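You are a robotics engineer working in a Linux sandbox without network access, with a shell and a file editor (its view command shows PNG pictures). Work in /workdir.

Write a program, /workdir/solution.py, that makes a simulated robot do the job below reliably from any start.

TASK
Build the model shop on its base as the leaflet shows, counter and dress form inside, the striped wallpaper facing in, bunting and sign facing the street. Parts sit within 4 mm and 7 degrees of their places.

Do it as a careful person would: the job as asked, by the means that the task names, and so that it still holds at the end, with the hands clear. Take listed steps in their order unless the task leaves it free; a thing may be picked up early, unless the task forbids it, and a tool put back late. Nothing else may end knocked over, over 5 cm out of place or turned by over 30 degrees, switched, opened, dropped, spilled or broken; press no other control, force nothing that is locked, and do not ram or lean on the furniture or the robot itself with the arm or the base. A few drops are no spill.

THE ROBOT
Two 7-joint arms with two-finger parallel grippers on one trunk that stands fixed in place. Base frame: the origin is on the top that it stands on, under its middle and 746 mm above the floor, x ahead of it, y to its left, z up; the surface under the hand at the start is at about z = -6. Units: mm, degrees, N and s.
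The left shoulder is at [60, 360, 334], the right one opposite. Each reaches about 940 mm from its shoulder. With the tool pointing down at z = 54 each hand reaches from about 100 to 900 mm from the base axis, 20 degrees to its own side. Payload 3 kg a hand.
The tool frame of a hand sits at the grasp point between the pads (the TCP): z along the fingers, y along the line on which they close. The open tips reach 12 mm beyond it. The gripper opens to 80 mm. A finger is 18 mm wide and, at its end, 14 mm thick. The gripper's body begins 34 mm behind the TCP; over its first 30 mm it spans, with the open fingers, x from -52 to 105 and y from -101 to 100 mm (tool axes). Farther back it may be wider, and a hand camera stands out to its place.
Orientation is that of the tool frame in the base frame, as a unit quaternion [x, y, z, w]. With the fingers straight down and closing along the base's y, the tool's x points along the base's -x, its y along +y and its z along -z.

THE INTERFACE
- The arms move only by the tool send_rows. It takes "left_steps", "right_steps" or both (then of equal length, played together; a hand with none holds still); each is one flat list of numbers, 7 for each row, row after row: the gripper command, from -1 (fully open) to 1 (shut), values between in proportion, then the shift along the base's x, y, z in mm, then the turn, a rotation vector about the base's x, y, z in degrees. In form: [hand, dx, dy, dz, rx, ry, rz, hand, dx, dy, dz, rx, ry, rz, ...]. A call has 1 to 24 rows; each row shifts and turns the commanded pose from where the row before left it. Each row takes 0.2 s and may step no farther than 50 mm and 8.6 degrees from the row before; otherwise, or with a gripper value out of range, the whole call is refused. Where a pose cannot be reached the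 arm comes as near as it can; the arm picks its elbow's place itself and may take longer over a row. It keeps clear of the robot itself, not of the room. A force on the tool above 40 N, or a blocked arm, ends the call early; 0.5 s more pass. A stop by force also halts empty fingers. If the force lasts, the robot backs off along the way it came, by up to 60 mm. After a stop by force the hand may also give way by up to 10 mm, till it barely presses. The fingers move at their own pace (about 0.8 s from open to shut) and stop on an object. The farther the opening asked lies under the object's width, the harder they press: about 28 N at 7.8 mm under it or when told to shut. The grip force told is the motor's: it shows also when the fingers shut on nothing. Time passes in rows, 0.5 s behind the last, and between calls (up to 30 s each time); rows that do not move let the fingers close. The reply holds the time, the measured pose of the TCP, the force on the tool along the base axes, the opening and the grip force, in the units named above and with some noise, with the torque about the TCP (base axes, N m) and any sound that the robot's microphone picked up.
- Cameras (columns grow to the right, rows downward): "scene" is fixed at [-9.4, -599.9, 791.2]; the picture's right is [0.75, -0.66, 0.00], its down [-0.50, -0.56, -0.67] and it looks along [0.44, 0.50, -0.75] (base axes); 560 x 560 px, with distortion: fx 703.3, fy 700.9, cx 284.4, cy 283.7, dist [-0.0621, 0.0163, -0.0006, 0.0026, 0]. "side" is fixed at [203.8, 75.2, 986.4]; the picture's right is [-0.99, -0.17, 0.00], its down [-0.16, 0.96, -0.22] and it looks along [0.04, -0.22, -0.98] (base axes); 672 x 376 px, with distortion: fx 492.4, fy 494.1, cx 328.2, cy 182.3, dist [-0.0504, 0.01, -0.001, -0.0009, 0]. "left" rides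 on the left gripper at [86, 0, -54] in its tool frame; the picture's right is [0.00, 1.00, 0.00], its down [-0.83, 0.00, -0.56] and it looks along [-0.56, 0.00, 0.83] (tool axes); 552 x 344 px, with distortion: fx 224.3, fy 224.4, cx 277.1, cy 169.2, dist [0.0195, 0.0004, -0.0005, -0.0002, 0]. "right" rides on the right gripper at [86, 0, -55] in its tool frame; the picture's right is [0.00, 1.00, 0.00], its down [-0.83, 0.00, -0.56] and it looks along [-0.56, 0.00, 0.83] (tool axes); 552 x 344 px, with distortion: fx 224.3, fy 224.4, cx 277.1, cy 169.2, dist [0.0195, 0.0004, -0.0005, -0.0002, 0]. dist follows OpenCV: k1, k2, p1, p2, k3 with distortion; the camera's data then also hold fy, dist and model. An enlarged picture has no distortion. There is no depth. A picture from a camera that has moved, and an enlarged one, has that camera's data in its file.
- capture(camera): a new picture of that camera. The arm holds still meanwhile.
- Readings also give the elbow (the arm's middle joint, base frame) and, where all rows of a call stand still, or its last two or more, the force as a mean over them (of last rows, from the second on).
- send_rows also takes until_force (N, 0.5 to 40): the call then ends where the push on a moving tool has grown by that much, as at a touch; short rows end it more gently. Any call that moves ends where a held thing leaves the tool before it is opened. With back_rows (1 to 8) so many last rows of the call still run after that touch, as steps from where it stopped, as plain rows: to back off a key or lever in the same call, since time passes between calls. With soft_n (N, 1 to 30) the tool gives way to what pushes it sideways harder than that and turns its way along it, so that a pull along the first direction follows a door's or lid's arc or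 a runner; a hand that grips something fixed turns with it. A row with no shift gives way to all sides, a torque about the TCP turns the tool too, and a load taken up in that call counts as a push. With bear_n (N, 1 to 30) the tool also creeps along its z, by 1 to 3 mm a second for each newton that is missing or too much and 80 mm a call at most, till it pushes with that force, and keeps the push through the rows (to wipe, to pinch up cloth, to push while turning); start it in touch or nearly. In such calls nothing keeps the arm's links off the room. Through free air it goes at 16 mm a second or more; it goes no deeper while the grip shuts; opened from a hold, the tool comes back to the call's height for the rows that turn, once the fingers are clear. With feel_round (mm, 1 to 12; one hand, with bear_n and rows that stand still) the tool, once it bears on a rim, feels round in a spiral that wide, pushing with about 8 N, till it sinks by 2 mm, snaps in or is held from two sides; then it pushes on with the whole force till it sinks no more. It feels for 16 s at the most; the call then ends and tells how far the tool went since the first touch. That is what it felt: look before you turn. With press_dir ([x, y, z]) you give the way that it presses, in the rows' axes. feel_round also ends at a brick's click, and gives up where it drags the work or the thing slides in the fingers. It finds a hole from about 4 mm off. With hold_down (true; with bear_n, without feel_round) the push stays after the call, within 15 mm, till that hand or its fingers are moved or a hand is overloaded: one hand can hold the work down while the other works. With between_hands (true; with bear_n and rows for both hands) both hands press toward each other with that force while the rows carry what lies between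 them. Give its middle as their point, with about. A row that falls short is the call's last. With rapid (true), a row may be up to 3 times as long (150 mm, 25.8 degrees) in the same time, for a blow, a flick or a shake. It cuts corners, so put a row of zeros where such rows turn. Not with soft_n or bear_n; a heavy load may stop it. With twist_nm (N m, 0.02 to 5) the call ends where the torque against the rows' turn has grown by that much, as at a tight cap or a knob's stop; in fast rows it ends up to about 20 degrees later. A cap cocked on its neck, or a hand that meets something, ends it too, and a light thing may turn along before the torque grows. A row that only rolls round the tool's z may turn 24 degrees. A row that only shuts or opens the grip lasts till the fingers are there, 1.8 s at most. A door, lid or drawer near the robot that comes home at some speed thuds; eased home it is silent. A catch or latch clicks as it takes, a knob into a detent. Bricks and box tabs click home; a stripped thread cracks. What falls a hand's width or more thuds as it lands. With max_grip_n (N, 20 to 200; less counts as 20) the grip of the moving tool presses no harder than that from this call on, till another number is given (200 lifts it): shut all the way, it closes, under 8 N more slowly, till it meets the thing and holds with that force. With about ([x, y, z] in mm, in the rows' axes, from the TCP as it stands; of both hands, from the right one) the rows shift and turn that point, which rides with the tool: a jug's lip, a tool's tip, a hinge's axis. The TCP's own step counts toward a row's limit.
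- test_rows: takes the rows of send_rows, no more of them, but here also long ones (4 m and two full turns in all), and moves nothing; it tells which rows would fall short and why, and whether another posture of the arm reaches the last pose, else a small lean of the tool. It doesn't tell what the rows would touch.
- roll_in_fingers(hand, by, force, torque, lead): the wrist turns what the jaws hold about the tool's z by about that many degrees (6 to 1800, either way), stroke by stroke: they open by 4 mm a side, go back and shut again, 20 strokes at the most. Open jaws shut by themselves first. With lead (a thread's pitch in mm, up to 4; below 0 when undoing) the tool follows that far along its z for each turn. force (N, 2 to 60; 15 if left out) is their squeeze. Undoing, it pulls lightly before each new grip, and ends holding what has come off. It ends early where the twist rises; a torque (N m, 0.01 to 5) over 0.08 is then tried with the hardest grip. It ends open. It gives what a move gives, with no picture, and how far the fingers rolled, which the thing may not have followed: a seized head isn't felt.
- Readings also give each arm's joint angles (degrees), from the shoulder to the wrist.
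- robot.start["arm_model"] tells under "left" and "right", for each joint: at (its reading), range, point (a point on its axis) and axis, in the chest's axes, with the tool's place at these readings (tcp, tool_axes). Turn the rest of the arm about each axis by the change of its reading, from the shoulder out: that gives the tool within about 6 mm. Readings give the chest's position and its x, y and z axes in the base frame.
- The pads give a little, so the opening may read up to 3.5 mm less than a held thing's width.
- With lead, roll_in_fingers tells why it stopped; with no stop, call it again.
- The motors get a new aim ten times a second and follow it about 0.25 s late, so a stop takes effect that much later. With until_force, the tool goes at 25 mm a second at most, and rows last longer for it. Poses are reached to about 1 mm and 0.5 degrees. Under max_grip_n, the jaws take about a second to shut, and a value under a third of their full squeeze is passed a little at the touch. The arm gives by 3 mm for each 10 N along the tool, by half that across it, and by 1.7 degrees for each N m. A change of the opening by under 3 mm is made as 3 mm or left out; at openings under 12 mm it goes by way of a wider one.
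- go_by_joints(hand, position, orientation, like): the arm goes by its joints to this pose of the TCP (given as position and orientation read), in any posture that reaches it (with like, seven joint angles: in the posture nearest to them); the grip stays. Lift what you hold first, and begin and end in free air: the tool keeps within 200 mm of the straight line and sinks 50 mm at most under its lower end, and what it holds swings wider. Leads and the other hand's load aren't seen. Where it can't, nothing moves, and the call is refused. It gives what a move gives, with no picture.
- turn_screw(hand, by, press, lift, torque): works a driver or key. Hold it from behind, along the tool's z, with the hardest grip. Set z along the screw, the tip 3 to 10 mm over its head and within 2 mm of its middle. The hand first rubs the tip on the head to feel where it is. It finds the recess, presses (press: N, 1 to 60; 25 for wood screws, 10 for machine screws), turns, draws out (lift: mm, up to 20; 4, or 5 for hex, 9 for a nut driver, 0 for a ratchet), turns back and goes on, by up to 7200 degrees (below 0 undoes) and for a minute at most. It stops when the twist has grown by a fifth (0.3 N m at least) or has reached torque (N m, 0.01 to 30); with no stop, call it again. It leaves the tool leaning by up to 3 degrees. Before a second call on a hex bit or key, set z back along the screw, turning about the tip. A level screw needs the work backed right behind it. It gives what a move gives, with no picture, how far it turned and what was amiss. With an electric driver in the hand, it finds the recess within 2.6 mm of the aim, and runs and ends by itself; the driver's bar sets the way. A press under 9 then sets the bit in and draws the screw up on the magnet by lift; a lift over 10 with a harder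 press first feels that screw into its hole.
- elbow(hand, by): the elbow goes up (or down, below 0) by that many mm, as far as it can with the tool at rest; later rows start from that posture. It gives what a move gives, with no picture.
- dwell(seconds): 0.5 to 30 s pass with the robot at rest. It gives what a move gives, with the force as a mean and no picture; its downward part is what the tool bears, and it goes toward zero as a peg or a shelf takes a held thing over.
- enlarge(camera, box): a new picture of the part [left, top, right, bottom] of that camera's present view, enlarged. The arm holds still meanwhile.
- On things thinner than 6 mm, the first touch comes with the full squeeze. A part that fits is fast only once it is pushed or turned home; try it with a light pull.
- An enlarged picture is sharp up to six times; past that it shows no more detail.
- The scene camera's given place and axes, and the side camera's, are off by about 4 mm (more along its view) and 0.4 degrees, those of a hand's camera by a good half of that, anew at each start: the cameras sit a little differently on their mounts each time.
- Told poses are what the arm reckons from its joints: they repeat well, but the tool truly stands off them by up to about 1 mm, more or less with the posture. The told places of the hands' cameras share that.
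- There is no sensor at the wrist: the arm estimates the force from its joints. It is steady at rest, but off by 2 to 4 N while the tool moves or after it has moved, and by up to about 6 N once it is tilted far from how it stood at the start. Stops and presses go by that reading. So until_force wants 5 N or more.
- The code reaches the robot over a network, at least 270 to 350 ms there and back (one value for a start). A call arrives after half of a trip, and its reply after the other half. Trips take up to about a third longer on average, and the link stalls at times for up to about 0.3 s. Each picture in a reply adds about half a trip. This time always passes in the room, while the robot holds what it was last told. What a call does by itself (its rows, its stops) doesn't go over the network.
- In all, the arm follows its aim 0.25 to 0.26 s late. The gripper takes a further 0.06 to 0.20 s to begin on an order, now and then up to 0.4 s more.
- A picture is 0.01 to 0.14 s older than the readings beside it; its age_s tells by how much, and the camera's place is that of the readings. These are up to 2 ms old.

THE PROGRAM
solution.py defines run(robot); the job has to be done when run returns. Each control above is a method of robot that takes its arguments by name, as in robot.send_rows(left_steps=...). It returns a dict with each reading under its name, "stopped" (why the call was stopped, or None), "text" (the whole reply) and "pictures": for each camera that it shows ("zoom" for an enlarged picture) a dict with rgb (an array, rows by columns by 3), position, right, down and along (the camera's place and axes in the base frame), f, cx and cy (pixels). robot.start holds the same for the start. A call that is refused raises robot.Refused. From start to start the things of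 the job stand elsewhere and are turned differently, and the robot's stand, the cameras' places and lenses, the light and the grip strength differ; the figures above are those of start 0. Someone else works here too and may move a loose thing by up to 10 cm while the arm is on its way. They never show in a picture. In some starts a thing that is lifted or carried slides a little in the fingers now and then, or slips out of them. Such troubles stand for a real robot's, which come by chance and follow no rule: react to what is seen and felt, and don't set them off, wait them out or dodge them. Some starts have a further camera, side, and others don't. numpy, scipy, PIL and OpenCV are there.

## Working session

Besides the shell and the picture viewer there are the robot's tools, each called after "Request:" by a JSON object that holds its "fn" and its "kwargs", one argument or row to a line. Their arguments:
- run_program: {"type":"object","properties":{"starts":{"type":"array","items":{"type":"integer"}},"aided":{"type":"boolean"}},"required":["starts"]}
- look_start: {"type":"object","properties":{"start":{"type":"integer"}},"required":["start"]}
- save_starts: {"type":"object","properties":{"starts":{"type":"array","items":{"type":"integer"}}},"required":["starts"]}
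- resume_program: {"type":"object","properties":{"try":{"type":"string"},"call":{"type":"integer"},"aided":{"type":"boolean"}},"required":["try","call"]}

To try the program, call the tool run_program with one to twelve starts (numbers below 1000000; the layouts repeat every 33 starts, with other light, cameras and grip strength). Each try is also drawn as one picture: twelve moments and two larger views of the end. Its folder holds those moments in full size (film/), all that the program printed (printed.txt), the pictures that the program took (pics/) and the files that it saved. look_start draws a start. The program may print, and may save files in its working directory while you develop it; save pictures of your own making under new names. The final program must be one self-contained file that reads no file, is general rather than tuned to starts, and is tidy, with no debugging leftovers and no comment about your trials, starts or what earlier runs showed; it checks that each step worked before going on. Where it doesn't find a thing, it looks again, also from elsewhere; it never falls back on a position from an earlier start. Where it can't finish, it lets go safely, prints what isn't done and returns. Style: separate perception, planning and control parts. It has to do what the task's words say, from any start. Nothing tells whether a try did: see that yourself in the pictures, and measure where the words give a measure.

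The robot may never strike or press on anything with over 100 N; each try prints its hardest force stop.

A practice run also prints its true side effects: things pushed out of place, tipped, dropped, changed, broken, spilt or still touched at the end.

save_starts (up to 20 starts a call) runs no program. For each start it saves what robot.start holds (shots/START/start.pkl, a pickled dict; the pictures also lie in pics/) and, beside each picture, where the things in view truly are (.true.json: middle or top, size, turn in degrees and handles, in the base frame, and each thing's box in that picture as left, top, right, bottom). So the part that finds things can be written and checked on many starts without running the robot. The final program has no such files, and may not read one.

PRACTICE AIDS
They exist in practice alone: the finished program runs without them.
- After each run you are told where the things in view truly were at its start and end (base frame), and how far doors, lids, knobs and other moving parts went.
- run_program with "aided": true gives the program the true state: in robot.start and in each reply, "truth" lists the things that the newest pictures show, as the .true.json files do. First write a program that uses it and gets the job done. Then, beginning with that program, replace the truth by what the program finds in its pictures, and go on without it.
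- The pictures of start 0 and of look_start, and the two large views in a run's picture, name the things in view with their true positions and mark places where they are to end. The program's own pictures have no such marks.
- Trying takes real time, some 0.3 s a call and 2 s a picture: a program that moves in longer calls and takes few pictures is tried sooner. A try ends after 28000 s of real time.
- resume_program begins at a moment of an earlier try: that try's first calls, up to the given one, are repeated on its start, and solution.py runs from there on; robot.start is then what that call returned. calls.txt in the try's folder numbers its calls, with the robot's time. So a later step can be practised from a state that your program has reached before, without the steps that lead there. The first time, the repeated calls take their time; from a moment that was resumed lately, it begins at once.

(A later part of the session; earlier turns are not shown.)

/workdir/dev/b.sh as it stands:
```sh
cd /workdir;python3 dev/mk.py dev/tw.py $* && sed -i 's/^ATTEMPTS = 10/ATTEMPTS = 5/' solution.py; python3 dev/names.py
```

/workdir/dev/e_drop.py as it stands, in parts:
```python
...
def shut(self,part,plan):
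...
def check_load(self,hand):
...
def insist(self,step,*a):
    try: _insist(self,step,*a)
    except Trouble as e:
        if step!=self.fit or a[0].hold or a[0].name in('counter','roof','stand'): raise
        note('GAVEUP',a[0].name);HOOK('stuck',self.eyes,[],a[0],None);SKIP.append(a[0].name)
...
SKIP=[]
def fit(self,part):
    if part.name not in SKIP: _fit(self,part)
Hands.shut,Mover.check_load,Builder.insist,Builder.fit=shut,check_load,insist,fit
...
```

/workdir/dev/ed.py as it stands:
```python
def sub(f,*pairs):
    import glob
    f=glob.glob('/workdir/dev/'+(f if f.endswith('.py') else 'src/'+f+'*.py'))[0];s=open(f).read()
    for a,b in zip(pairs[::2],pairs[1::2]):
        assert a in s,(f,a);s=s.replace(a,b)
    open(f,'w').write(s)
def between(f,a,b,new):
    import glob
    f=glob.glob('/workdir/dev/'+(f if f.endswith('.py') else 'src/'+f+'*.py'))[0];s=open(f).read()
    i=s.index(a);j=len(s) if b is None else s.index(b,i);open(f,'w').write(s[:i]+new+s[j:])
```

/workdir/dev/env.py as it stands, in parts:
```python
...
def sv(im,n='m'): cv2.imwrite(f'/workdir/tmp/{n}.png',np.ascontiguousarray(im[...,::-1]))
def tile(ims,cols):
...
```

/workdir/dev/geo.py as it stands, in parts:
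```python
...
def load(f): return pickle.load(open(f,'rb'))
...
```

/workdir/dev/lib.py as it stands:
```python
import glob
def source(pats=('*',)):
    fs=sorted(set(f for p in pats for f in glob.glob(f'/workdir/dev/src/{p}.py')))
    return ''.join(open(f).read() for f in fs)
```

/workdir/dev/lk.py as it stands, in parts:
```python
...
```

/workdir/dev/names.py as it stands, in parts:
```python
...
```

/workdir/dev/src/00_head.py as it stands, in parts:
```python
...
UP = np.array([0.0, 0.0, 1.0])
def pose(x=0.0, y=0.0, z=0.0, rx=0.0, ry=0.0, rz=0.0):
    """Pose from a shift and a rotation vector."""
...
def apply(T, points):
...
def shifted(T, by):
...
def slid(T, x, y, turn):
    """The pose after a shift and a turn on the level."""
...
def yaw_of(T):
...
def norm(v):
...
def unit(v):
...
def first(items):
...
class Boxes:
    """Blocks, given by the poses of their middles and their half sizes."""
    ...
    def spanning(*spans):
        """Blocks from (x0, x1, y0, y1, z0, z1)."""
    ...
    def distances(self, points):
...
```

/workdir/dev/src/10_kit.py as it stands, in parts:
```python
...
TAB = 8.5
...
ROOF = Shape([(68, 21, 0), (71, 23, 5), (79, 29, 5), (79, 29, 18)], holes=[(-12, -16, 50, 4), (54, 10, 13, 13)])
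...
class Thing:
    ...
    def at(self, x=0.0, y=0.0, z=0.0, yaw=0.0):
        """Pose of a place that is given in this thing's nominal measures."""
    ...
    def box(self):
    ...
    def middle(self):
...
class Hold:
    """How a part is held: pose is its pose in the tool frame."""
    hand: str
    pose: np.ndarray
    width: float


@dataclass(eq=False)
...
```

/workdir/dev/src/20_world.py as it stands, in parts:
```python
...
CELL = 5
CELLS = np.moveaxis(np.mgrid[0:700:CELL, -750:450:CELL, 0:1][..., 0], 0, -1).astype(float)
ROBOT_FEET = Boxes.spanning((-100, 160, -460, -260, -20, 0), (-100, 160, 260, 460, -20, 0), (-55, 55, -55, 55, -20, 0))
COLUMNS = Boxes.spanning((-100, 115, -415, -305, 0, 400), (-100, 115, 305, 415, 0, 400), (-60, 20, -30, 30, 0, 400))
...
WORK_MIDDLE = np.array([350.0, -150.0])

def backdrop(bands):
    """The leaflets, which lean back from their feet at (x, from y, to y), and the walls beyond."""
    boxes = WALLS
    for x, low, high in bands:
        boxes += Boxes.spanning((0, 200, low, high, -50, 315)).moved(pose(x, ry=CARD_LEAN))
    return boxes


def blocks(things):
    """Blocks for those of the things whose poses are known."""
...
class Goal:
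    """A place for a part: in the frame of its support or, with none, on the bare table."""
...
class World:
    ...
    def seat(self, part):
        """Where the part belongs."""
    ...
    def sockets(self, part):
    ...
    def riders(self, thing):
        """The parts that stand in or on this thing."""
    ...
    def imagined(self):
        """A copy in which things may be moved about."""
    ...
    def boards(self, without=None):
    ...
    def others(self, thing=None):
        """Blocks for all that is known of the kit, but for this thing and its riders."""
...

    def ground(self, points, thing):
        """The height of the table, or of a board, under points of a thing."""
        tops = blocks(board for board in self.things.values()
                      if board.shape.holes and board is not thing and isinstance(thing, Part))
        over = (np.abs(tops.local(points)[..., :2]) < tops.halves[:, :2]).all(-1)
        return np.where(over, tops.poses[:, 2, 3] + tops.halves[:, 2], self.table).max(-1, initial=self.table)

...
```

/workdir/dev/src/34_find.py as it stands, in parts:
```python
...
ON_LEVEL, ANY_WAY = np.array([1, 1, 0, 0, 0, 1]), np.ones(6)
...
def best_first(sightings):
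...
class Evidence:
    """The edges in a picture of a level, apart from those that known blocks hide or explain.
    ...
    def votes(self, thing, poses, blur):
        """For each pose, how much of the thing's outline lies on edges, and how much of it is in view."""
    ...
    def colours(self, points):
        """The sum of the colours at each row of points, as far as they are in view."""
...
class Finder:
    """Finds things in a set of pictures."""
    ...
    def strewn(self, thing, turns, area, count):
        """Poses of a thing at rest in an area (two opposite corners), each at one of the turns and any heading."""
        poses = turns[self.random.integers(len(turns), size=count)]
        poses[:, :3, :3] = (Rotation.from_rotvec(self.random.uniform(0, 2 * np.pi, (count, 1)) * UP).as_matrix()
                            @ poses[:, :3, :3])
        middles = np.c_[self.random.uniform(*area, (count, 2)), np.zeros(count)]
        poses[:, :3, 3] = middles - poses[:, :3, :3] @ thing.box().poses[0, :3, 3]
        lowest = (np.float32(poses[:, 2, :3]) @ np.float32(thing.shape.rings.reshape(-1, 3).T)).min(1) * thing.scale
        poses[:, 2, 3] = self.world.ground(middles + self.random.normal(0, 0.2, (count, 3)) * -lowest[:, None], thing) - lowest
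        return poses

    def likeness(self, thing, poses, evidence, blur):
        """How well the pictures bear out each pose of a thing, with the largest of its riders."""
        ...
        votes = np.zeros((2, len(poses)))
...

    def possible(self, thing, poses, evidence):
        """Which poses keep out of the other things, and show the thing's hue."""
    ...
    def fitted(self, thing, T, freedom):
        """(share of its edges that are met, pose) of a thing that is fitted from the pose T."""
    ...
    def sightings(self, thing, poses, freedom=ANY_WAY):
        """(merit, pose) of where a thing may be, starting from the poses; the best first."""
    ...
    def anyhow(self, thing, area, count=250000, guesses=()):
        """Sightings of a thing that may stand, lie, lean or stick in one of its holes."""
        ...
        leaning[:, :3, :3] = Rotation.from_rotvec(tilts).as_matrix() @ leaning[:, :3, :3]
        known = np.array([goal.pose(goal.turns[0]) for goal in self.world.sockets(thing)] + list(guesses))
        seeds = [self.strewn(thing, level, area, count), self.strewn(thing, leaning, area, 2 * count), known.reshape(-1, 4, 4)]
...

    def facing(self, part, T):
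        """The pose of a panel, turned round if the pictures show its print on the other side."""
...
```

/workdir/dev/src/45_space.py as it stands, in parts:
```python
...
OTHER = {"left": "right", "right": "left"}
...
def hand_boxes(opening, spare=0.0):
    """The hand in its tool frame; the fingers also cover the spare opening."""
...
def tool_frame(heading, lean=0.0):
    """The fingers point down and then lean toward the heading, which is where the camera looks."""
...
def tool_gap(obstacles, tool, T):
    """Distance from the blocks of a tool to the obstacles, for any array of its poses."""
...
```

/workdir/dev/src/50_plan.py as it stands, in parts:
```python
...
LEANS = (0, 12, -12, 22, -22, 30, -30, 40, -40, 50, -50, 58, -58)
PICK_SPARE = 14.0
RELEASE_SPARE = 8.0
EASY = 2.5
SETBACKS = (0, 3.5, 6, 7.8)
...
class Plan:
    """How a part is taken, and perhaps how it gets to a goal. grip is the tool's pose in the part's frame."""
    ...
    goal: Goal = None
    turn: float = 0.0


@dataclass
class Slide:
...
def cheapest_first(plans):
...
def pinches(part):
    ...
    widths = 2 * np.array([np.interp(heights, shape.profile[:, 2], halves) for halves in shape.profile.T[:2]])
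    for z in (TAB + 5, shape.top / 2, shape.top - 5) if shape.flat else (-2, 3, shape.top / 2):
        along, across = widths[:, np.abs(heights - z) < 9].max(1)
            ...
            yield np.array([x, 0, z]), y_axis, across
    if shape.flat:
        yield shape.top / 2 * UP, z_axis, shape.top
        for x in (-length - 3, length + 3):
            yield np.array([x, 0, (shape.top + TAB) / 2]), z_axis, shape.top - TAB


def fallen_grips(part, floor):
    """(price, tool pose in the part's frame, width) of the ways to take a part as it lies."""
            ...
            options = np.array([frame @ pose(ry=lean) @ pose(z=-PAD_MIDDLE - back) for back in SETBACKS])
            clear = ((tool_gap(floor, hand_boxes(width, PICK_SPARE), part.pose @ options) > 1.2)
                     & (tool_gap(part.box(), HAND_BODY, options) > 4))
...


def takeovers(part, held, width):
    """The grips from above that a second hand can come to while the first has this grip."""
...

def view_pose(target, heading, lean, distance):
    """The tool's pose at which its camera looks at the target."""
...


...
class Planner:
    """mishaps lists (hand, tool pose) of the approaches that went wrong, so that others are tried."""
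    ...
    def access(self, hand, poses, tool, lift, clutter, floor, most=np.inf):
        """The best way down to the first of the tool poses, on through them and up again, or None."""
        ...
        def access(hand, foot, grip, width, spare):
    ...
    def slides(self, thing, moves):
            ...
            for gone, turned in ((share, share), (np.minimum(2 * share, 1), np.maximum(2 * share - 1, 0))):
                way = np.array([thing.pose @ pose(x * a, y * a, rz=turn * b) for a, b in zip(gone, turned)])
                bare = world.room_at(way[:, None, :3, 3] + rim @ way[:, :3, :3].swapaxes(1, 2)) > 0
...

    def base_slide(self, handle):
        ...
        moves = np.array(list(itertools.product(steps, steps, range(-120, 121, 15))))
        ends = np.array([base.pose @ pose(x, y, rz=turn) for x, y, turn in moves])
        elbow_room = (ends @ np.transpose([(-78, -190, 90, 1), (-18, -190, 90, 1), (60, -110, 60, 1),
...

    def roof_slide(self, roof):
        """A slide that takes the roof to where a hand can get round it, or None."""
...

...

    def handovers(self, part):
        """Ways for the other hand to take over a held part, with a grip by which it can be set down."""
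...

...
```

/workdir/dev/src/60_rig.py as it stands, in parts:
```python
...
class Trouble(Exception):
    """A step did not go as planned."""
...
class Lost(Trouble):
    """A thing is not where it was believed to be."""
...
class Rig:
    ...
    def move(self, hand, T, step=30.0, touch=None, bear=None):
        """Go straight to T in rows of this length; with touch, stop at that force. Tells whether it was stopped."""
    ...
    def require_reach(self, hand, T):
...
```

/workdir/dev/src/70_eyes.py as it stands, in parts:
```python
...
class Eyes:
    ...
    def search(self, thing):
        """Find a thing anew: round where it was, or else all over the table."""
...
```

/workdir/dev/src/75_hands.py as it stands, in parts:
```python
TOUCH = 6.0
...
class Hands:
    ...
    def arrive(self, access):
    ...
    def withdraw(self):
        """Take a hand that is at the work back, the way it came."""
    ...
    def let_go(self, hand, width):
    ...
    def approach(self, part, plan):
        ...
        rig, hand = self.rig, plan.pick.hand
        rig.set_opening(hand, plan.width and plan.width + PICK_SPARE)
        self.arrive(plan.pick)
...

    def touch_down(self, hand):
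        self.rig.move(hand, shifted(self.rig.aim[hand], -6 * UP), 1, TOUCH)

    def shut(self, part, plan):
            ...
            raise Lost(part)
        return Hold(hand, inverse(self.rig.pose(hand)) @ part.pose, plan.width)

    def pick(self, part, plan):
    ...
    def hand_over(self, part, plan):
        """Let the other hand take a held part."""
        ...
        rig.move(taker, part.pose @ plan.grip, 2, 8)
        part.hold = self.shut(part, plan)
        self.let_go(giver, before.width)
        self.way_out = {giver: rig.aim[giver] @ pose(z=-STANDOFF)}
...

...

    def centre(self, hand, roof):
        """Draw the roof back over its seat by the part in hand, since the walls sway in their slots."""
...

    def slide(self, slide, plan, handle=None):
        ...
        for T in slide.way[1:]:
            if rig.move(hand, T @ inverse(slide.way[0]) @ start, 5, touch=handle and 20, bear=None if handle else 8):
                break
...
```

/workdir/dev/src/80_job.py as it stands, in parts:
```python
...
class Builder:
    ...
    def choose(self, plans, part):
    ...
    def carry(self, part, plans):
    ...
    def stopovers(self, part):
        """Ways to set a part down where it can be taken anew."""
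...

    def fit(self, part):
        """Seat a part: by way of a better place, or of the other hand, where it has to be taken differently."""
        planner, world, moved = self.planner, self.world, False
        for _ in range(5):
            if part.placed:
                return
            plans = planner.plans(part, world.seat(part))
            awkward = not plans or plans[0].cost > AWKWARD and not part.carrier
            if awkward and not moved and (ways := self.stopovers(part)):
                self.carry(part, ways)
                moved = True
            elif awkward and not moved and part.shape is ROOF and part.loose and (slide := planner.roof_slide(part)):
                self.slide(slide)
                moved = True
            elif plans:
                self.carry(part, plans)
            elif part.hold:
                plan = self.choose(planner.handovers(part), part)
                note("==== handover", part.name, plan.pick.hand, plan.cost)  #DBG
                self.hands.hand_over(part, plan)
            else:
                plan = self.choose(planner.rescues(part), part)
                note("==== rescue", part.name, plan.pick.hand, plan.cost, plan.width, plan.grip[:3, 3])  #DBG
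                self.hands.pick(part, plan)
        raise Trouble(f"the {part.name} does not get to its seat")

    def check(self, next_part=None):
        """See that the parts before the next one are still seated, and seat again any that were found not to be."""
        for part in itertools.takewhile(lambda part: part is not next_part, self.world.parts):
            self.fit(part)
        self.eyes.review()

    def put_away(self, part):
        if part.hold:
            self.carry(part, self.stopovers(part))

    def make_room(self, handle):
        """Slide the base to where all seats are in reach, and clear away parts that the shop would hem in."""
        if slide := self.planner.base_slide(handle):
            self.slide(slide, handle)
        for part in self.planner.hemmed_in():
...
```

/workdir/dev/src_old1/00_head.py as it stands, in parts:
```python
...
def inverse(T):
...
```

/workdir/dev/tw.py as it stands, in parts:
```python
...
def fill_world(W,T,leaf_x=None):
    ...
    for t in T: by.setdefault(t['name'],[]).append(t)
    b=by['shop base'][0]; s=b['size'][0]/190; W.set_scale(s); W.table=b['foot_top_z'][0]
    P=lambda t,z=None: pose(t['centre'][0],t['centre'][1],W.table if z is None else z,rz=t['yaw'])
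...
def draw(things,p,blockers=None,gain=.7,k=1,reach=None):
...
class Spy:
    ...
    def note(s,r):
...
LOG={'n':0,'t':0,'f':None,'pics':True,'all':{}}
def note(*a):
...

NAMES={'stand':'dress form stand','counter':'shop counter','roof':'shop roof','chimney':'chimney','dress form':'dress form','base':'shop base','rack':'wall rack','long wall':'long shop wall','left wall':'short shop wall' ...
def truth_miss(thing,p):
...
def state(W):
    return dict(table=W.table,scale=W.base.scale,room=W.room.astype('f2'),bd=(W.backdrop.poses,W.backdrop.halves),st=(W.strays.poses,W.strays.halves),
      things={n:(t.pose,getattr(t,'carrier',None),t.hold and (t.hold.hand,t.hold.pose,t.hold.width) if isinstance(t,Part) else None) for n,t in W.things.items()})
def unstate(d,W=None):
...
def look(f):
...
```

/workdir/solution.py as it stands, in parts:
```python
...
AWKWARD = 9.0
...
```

View /workdir/tmp/m.png

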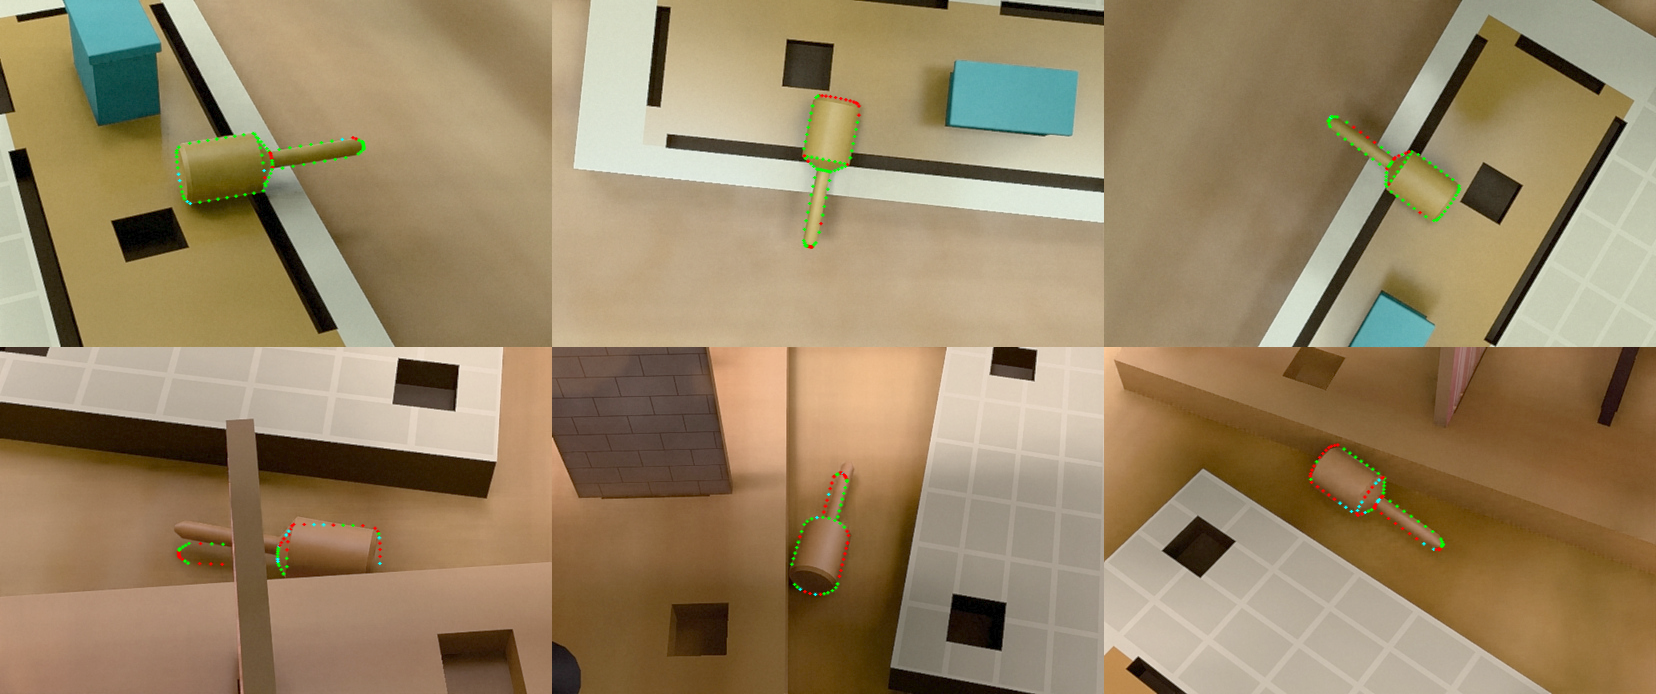

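```bash
cd /workdir && cat > tmp/e.py <<'E'
exec(open('/workdir/dev/ed.py').read())
between('20','    def ground(',None,'''    def relief(self, thing):
        """For each of the CELLS, the height on which a thing would come to rest there."""
        heights = np.full(CELLS.shape[:2], self.table)
        for corners in self.others(thing).corners().reshape(-1, 8, 3) if isinstance(thing, Part) else ():
            hull = cv2.convexHull(np.int32(np.round((corners - CELLS[0, 0]) / CELL))[:, 1::-1].copy())
            heights = np.maximum(heights, cv2.fillConvexPoly(heights.copy(), hull, corners[:, 2].max()))
        return heights

    def room_at(self, points):
        return at_cells(self.room, points)

''')
sub('20','''def backdrop(''','''def at_cells(values, points):
    """Of values for the CELLS, those under the points."""
    rows, columns = np.moveaxis(np.int32((points[..., :2] - CELLS[0, 0, :2]) / CELL + 0.5), -1, 0)
    return values[rows.clip(0, len(values) - 1), columns.clip(0, len(values.T) - 1)]


def backdrop(''')
between('34','        lowest = (np.float32','    def likeness','''        rim = thing.shape.rings.reshape(-1, 3) * thing.scale
        relief, probes = self.world.relief(thing), self.random.dirichlet(np.full(len(rim), 2 / len(rim)), 30) @ rim
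        for chunk in np.array_split(poses, count // 20000 + 1):
            chunk[:, 2, 3] = -(chunk[:, 2, :3] @ rim.T).min(1)
            points = probes @ chunk[:, :3, :3].swapaxes(1, 2) + chunk[:, None, :3, 3]
            clear = np.maximum(points[..., 2] - 2 * thing.box().halves.min(), 0)
            chunk[:, 2, 3] += np.maximum((at_cells(relief, points) - clear).max(1), self.world.table)
        return poses

''')
between('34','        known = np.array([goal','    def facing(','''        found = best_first(self.sightings(thing, self.strewn(thing, level, area, count), ON_LEVEL)
                           + self.sightings(thing, self.strewn(thing, leaning, area, 2 * count)))
        seeds = [*guesses, *(T for _, T in found[:5]), *(goal.pose(goal.turns[0]) for goal in self.world.sockets(thing))]
        return best_first(found + self.sightings(thing, np.repeat(np.reshape(seeds, (-1, 4, 4)), 20, 0)))

''')
sub('50','''    turn: float = 0.0

''','''    turn: float = 0.0
    spare: float = PICK_SPARE

''','RELEASE_SPARE = 8.0\n','TIGHT_SPARE = 6.0\nRELEASE_SPARE = 8.0\n',
'(-2, 3, shape.top / 2):','(-2, 3, shape.top / 2, shape.top - 5):','''    if shape.flat:
        yield shape.top / 2 * UP, z_axis, shape.top
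        for x in (-length - 3, length + 3):
            yield np.array([x, 0, (shape.top + TAB) / 2]), z_axis, shape.top - TAB
''','''    yield shape.top / 2 * UP, z_axis, shape.top
    for x in (-length - 3, length + 3) if shape.flat else ():
        yield np.array([x, 0, (shape.top + TAB) / 2]), z_axis, shape.top - TAB
''','def fallen_grips(part, floor):','def fallen_grips(part, floor, spare):','hand_boxes(width, PICK_SPARE), part.pose @ options','hand_boxes(width, spare), part.pose @ options',
'[thing.pose @ pose(x * a, y * a, rz=turn * b) for','[slid(thing.pose, x * a, y * a, turn * b) for','[base.pose @ pose(x, y, rz=turn) for x, y, turn in moves]','[slid(base.pose, *move) for move in moves]',
'''def view_pose(''','''def presses(part, lean):
    """(price, tool pose in the part's frame, width) of the ways to set the shut finger tips on a part as it lies."""
    shape, fingers = part.shape, hand_boxes(0)[:8]
    widest = shape.profile[shape.profile[:, 0] > 0.8 * shape.half[0], 2]
    places = itertools.product((0, -0.7, 0.7) if shape.half[0] > 20 else [0],
                               (0.5, 0.25, 0.85) if shape.flat else [widest[:2].mean() / shape.top if shape.round else 0.5])
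    for (x, z), heading in itertools.product(places, range(0, 360, 30)):
        spot = part.at(x * shape.half[0], 0, z * shape.top)[:3, 3]
        options = np.array([shifted(tool_frame(heading, lean) @ pose(z=-9), spot + rise * UP) for rise in range(0, 45, 3)])
        clear = tool_gap(part.box().moved(part.pose), fingers, options) > 1
        if clear.any():
            yield (lean / 15) ** 2 + norm(spot - part.middle) / 15, inverse(part.pose) @ options[clear.argmax()], 0


def view_pose(''')
between('50','    def roof_slide(','    def handovers(','''    def freeing_slide(self, part):
        """A slide that takes a loose part to where a hand can get round it, or at least out of its corner; or None."""
        moves = [(*apply(pose(rz=heading), (length, 0, 0))[:2], 0) for length in (35, 60, 90, 120) for heading in range(0, 360, 30)]
        slides = sorted(filter(None, self.slides(part, moves)),
                        key=lambda slide: len(slide.blockers) + norm((slide.way[-1] - part.pose)[:3, 3]) / 60)
        for slide in slides:
            world = self.world.imagined()
            for blocker in slide.blockers:
                world.things[blocker.name].pose = None
            moved, planner = world.things[part.name], Planner(world)
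            moved.pose = slide.way[-3]
            ways = planner.rescues(moved) if part.tilt > 3 else planner.plans(moved, world.seat(moved))
            if ways and self.pulls(slide):
                return slide
        tall = self.world.clutter([part]) + COLUMNS
        slides.sort(key=lambda slide: -tall.distances(slide.way[-1, :3, 3] + 60 * UP).min())
        return next((slide for slide in slides[:12] if not slide.blockers and self.pulls(slide)), None)

    def pulls(self, slide, handle=None):
        """Plans that draw a thing along by a handle, or else with the finger tips on its top; the best first."""
        part, plans = handle or slide.thing, []
        clutter = self.world.clutter([part, *slide.blockers, *self.world.riders(slide.thing)])
        way = slide.way @ inverse(slide.way[0]) @ part.pose
        for lean in LEANS[:9]:
            for (price, grip, width), hand in itertools.product((grips if handle else presses)(part, lean), OTHER):
                spare = width and PICK_SPARE
                found = self.access(hand, way @ grip, hand_boxes(width, spare), self.lift(part.pose), clutter, self.world.floor())
                if found:
                    plans.append(Plan(price + found.cost, grip, width, found, spare=spare))
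            if len(plans) > 2:
                break
        return cheapest_first(plans)

    def free_spots(self, part, keep_free=Boxes.spanning()):
        """Places on the table, well apart, where the hands have room round the part; the best first."""
        world, chosen = self.world, []
        spots = np.array([(x, y, world.table) for x in range(130, 540, 15) for y in range(-480, 300, 15)])
        shop = Boxes.spanning((-85, 85, -50, 55, 0, 110)).moved(world.base.pose)
        tall = (world.clutter([part]) + COLUMNS + shop).distances(spots + 55 * UP).min(1)
        low = (world.clutter([part]) + world.boards() + ROBOT_FEET + keep_free).distances(spots + 10 * UP).min(1)
        low = np.minimum(low, world.room_at(spots))
        merit = np.minimum(tall, 130) + np.minimum(low, 120) - norm(spots[:, :2] - WORK_MIDDLE) / 6
        for k in np.argsort(-merit):
            if low[k] > 25 and len(chosen) < 6 and all(norm(spots[k] - other) > 70 for other in chosen):
                chosen.append(spots[k])
        return chosen

    def set_aside(self, part, keep_free=Boxes.spanning()):
        """Ways to stand the part on a free spot; the best first."""
        ways, taken = [], self.world.clutter([part]) + self.world.boards() + ROBOT_FEET + keep_free
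        for count, spot in enumerate(self.free_spots(part, keep_free)):
            if count < 2 or not ways:
                foot = pose(*spot, rz=yaw_of(part.pose))
                turns = [turn for turn in range(0, 360, 30) if tool_gap(taken, part.box(), foot @ pose(rz=turn)) > 12]
                ways += self.plans(part, Goal(None, foot, tuple(turns)))[:3]
        return cheapest_first(ways)

    def lay_downs(self, part):
        """Ways to lay a held part on a free spot, tilted as it was taken up; the best first."""
        world, hold, ways = self.world, part.hold, []
        clutter, floor = world.clutter([part]), world.floor()
        for (rank, spot), turn in itertools.product(enumerate(self.free_spots(part)), range(0, 360, 30)):
            laid = replace(part, pose=pose(rz=turn) @ hold.taken)
            laid.pose = shifted(laid.pose, spot - (*laid.middle[:2], laid.corners()[:, 2].min()))
            room = tool_gap(clutter + world.boards() + ROBOT_FEET, part.box(), laid.pose)
            if room > 5 and (rank < 2 or not ways):
                found = self.access(hold.hand, laid.pose @ inverse(hold.pose), hand_boxes(hold.width, RELEASE_SPARE),
                                    self.lift(pose(*spot)), clutter, floor)
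                ways += [replace(found, cost=found.cost + rank + 40 / room)] if found else []
        return cheapest_first(ways)

    def rescues(self, part):
        """Ways to take up a fallen part, best so that the other hand can take it over; the best first."""
        clutter, floor, plans = self.world.clutter([part]), self.world.floor(), []
        options = [(price + extra, grip, width, spare) for extra, spare in ((0, PICK_SPARE), (2, TIGHT_SPARE))
                   for price, grip, width in fallen_grips(part, floor, spare)]
        for price, grip, width, spare in sorted(options, key=first):
            if plans and price > cheapest_first(plans)[0].cost - 1.5:
                break
            tool, lift = part.pose @ grip, self.lift(pose(*part.middle[:2], part.corners()[:, 2].min()))
            lift = norm(lift) * unit(lift - tool[:3, 1] * (tool[:3, 1] @ lift))
            ways = [self.access(hand, tool, hand_boxes(width, spare), lift, clutter, floor) for hand in OTHER]
            if any(ways):
                price += min(map(first, takeovers(part, grip, width)), default=8)
                plans += [Plan(price + way.cost, grip, width, way, spare=spare) for way in ways if way]
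        return cheapest_first(plans)

''')
sub('10','''    """How a part is held: pose is its pose in the tool frame."""''','''    """How a part is held: pose is its pose in the tool frame, taken the one at which it was taken up."""''','''    width: float
''','''    width: float
    taken: np.ndarray = None
''')
sub('75','plan.width and plan.width + PICK_SPARE','plan.width + plan.spare','@ part.pose, plan.width)','@ part.pose, plan.width, part.pose)',
'''        part.hold = self.shut(part, plan)
        self.let_go(giver''','''        part.hold = replace(self.shut(part, plan), taken=np.eye(4))
        self.let_go(giver''','-6 * UP), 1, TOUCH)','-10 * UP), 1, TOUCH)','''    def centre(''','''    def lay_down(self, part, access):
        hand, width = access.hand, part.hold.width
        self.arrive(access)
        self.rig.require_reach(hand, access.target)
        if not self.rig.move(hand, shifted(access.target, 10 * UP), 5, 8):
            self.rig.move(hand, shifted(access.target, -4 * UP), 1.5, TOUCH)
        self.mover.check_load(hand)
        self.let_go(hand, width)
        self.withdraw()

    def centre(''','bear=None if handle else 8','bear=None if handle else 7')
between('80','    def fit(','    def check(','''    def fit(self, part):
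        """Seat a part: by way of a better place, or of the other hand, where it has to be taken differently."""
        bettered = False
        for _ in range(8):
            if part.placed:
                return
            plans = self.planner.plans(part, self.world.seat(part))
            awkward = not plans or plans[0].cost > AWKWARD and not part.carrier
            if awkward and (part.hold or not bettered) and (ways := self.stopovers(part)):
                self.carry(part, ways)
                bettered = True
            elif plans:
                self.carry(part, plans)
            elif part.hold:
                self.regrip(part)
            else:
                self.rescue(part)
        raise Trouble(f"the {part.name} does not get to its seat")

    def regrip(self, part):
        """Get a part out of a grip in which it cannot be stood up."""
        plans = self.planner.handovers(part)
        if plans and plans[0].cost < 2 * AWKWARD:
            note("==== handover", part.name, plans[0].pick.hand, plans[0].cost)  #DBG
            self.hands.hand_over(part, plans[0])
        else:
            note("==== rescue-lay", part.name)  #DBG
            self.hands.lay_down(part, self.choose(self.planner.lay_downs(part), part))
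            self.eyes.search(part)

    def rescue(self, part):
        """Take up a part that cannot be taken as it should be, or else draw it free."""
        if (part.tilt > 3 or part.shape is not ROOF) and (plans := self.planner.rescues(part)):
            note("==== rescue", part.name, plans[0].pick.hand, plans[0].cost, plans[0].width, plans[0].grip[:3, 3].round())  #DBG
            self.hands.pick(part, plans[0])
        elif part.loose and (slide := self.planner.freeing_slide(part)):
            self.slide(slide)
        else:
            note("NOWAY")  #DBG
            raise Lost(part)

''')
sub('80','''        if part.hold:
            self.carry(part, self.stopovers(part))
''','''        if part.hold and (ways := self.stopovers(part)):
            self.carry(part, ways)
        elif part.hold:
            self.hands.lay_down(part, self.choose(self.planner.lay_downs(part), part))
''')
sub('tw.py','t.hold.width)','t.hold.width,t.hold.taken)')
sub('e_drop.py',"in('counter','roof','stand')","in('roof',)","if part.name not in SKIP:","if part.name not in SKIP and part.support not in SKIP:")
E
python3 tmp/e.py; bash dev/b.sh dev/e_drop.py; cat > tmp/a.py <<'E'
exec(open('/workdir/dev/env.py').read())
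for n in (5,8):
    W=unstate(pickle.load(open(f'tmp/stuck{n}.pkl','rb')));p=W.things['stand'];Pl=Planner(W);t=time.time()
    R=Pl.rescues(p);print([(round(r.cost,1),round(r.width),r.spare) for r in R[:3]],time.time()-t)
    s=Pl.freeing_slide(p);print(s and (s.way[-1]-s.way[0])[:2,3],time.time()-t)
    if R: p.hold=Hold(R[0].pick.hand,inverse(R[0].grip),R[0].width,p.pose);print([round(a.cost,1) for a in Pl.lay_downs(p)[:3]],len(Pl.handovers(p)),time.time()-t)
E
python3 tmp/a.py; python3 dev/lk.py 029_start8 18 19;python3 dev/lk.py 027_start1 10 | head -3; python3 dev/lk.py 028_start1 8 | head -3
```

```text
[(np.float64(8.2), 13, 6.0), (np.float64(9.0), 13, 14.0), (np.float64(9.0), 41, 14.0)] 14.736966609954834
[30.31 17.5 ] 20.665151119232178
[np.float64(1.6), np.float64(1.6), np.float64(1.6)] 6 22.47442889213562
[] 0.07565045356750488
[ 30.31 -17.5 ] 0.7147831916809082
18 wide stand 3 11 s
   0.7 tilt 89 [1.1 2.4 2.1] tilt 90 
   0.69 tilt 90 [1.1 2.5 1.8] tilt 90 
   0.67 tilt 84 [0.5 2.  3.8] tilt 90 
   0.65 tilt 101 [ 0.7  3.5 -1. ] tilt 90 
19 close stand 3 3 s
   0.59 tilt 100 [ 0.3 -1.7  1.7] tilt 90
   0.59 tilt 100 [ 0.3 -1.7  1.7] tilt 90
   0.53 tilt 101 [ 0.9 -2.2  0.3] tilt 90
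10 wide gate 3 10 s
   1.04 tilt 98 [-0.1  0.5 -0.6] tilt 98
   1.03 tilt 98 [-0.1  0.5 -0.6] tilt 98
8 wide stand 3 10 s
   0.68 tilt 90 [-0.1  0.4  0.4] tilt 90
   0.63 tilt 56 [ 100.9 -127.2   -8.3] tilt 90 
```

```bash
cd /workdir && grep "calibrated\|shares" runs/029_start8/log.txt; cat > tmp/a.py <<'E'
exec(open('/workdir/dev/env.py').read())
W,P,th,d=look('runs/029_start8/look18.pkl');LOG['truth']=d['truth'];T=Finder(W,P).anyhow(th,np.array([[211,-81],[241,-51]]),30000)[0][1]
W,Q,th,d=look('runs/029_start8/look19.pkl');F=Finder(W,Q)
S=F.anyhow(th,d['area'],60000,[T])
for m,T in S[:3]: tw=replace(th,pose=T);print(round(m,2),'tilt',round(tw.tilt),truth_miss(tw,P[0]).split('!')[0])
sv(tile([draw([replace(th,pose=S[0][1]),W.base,W.rack],p,None) for p in Q],3))
print([(t['name'],t['centre'],t['yaw']) for t in d['truth'] if t['name'] in('shop base','wall rack')],W.base.middle,W.rack.middle)
E
python3 tmp/a.py
```

```text
    70   shares [0.19, 0.99, 0.99, 0.99, 0.99, 0.99, 0.63] [-1.3, 9.4, 9.4, 9.4, 9.4, 9.4, 19.1]
    70 calibrated right 6 0.968 [ 0.56  0.13 -0.78 -0.04 -0.01 -0.  ] [-0.1  0.6 -0.7] tilt 0
   101   shares [0.98] [9.4]
   101 calibrated left 6 0.968 [-0.53  1.34 -1.   -0.04  0.08  0.01] [-0.1  0.3 -0.6] tilt 0
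0.59 tilt 100 [ 0.3 -1.7  1.6] tilt 90
0.59 tilt 100 [ 0.3 -1.7  1.7] tilt 90
0.53 tilt 101 [ 0.9 -2.2  0.3] tilt 90
[('wall rack', [230.0, 27.0, 2.0], -88.0), ('shop base', [257.0, -153.0, 2.0], 169.0)] [ 256.83 -153.52    2.63] [229.75  26.82   2.63]
```

View /workdir/tmp/m.png

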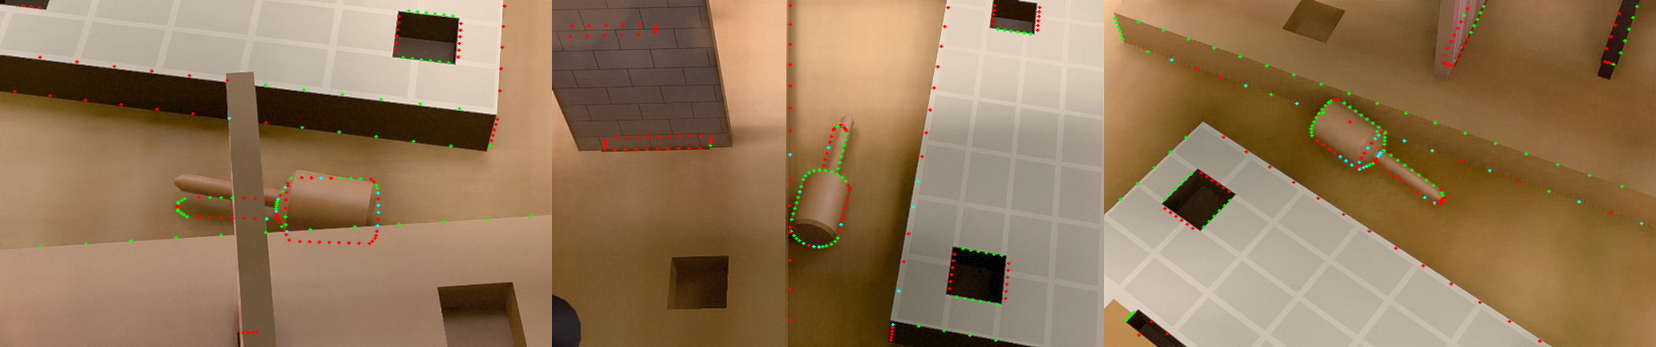

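```bash
cd /workdir && cat > tmp/a.py <<'E'
exec(open('/workdir/dev/env.py').read())
W,P,th,d=look('runs/029_start8/look18.pkl');LOG['truth']=d['truth'];T=Finder(W,P).anyhow(th,np.array([[211,-81],[241,-51]]),30000)[0][1]
W,Q,th,d=look('runs/029_start8/look19.pkl');F=Finder(W,Q)
known=blocks(p for p in W.parts if p is not th and not p.shape.holes);ev=[Evidence(p,W.table,known) for p in Q]
T=shifted(T,np.array([226,-66,2])-replace(th,pose=T).middle);s,T=F.fitted(th,T,ANY_WAY);tw=replace(th,pose=T)
print(s,tw.tilt,truth_miss(tw,P[0]),[e.votes(th,T[None],1.) for e in ev],F.possible(th,T[None],ev))
print([cv2.cvtColor(np.float32([e.colours(T[None,None,:3,3]+np.linspace(5,35,6)[:,None]*T[:3,2])]),cv2.COLOR_RGB2HSV) for e in ev])
sv(tile([draw([tw],p,None) for p in Q]+[np.uint8(np.dstack([norm(e.edges).clip(0,1)*255]*2+[e.open*100]))[::-1,::-1] for e in ev],3))
E
python3 tmp/a.py
```

```text
0.5752788689211926 90.18696219685576 [ 0.3 -0.6 -0.7] tilt 90 [(array([0.19]), array([0.85])), (array([0.32]), array([1.])), (array([0.25]), array([1.]))] [ True]
[array([[[ 26.44,   0.74, 400.  ]]], dtype=float32), array([[[ 23.22,   0.54, 832.  ]]], dtype=float32), array([[[ 25.23,   0.59, 778.  ]]], dtype=float32)]
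```

View /workdir/tmp/m.png

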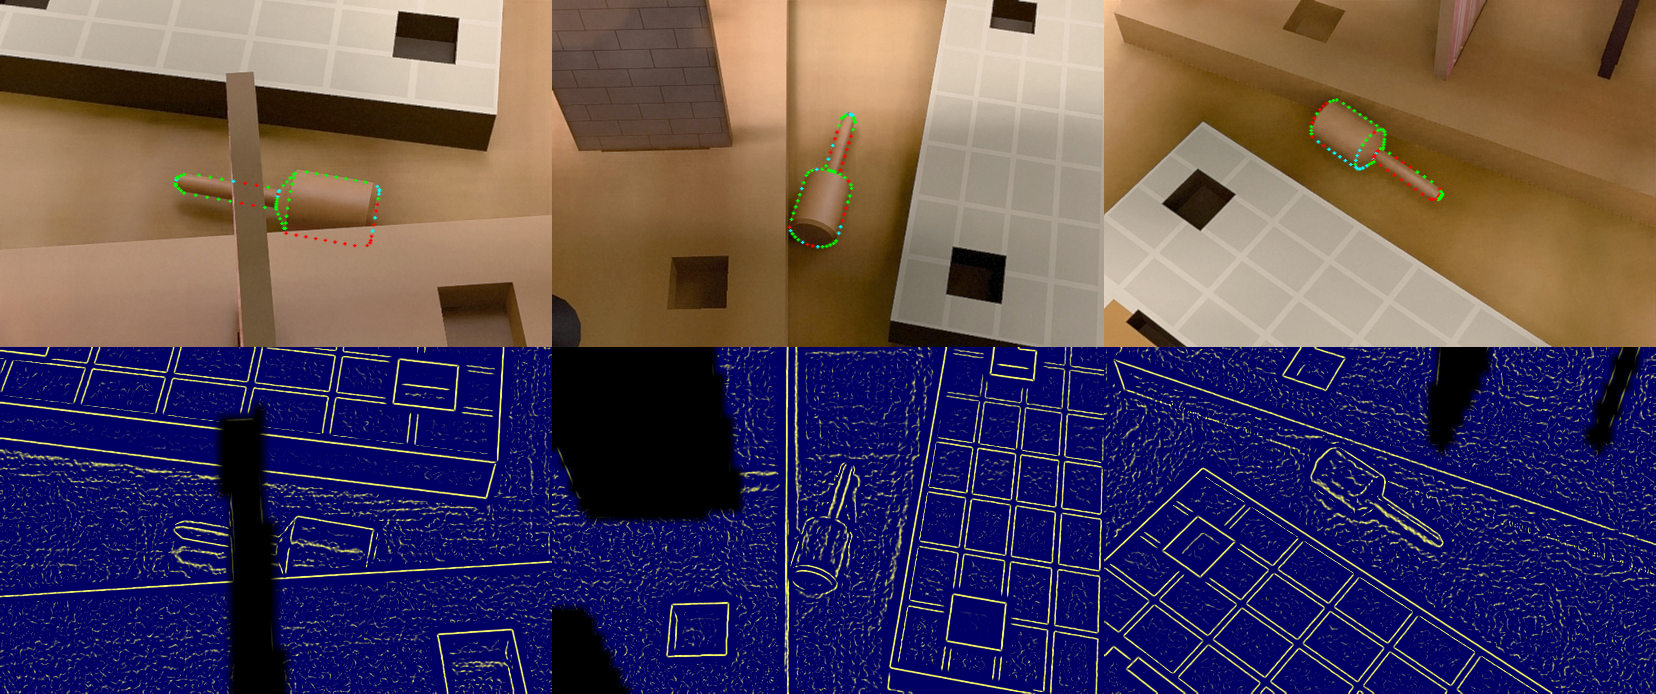

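```bash
cd /workdir && ls dev dev/src runs | head -120 && wc -l dev/src/* && cat dev/b.sh dev/mk.py
```

```text
dev:
b.sh
ba2.py
ba_base.py
base.py
e_build.py
e_drop.py
e_fine.py
e_probe.py
e_probe2.py
e_probe3.py
e_profile.py
e_survey.py
e_truth.py
e_two.py
ed.py
env.py
feas.py
feas.sh
geo.py
kin0.py
lg.py
lg.sh
lib.py
lk.py
mk.py
mont.py
names.py
plot.py
plotlay.py
pushes.py
show.py
src
src_old1
sv.py
t_find.py
truths.py
tw.py

dev/src:
00_head.py
10_kit.py
20_world.py
30_picture.py
32_edges.py
34_find.py
36_table.py
40_kin.py
45_space.py
50_plan.py
60_rig.py
65_motion.py
70_eyes.py
75_hands.py
80_job.py

runs:
003_start0
004_start0
005_start0
006_start4
007_start4
008_start20
009_start0
010_start0
011_start1
011_start5
012_start34
012_start36
012_start37
012_start39
013_start40
013_start42
013_start43
013_start49
013_start52
013_start55
013_start59
013_start61
013_start63
013_start64
014_start0
015_start0
016_start0
017_start0
018_start0
019_start0
020_start0
021_start4
022_start1
022_start10
022_start17
022_start8
023_start1
023_start10
023_start17
023_start8
024_start11
024_start12
024_start13
024_start14
024_start15
024_start16
024_start18
024_start2
024_start3
024_start6
024_start7
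024_start9
025_start1
026_start1
027_start0
027_start1
027_start2
028_start1
028_start2
028_start3
028_start4
028_start5
028_start6
   140 dev/src/00_head.py
   155 dev/src/10_kit.py
   144 dev/src/20_world.py
    56 dev/src/30_picture.py
   234 dev/src/32_edges.py
   248 dev/src/34_find.py
    58 dev/src/36_table.py
    92 dev/src/40_kin.py
   144 dev/src/45_space.py
   422 dev/src/50_plan.py
   136 dev/src/60_rig.py
    69 dev/src/65_motion.py
   231 dev/src/70_eyes.py
   189 dev/src/75_hands.py
   158 dev/src/80_job.py
  2476 total
cd /workdir;python3 dev/mk.py dev/tw.py $* && sed -i 's/^ATTEMPTS = 10/ATTEMPTS = 5/' solution.py; python3 dev/names.py
# python3 dev/mk.py exp.py  -> solution.py = src + tw + exp ; no args -> clean
import sys,re;sys.path.insert(0,'/workdir/dev')
from lib import source
s=source()
if len(sys.argv)==1:
    s=''.join(l for l in s.splitlines(True) if not l.rstrip().endswith('#DBG'))
    s=re.sub(r'\n+(# =====+\n# )',r'\n\n\n\1',s);s=re.sub(r'\n{4,}','\n\n\n',s).rstrip()+'\n'
for f in sys.argv[1:]: s+='\n'+open(f).read()
compile(s,'s','exec');open('/workdir/solution.py','w').write(s)
```

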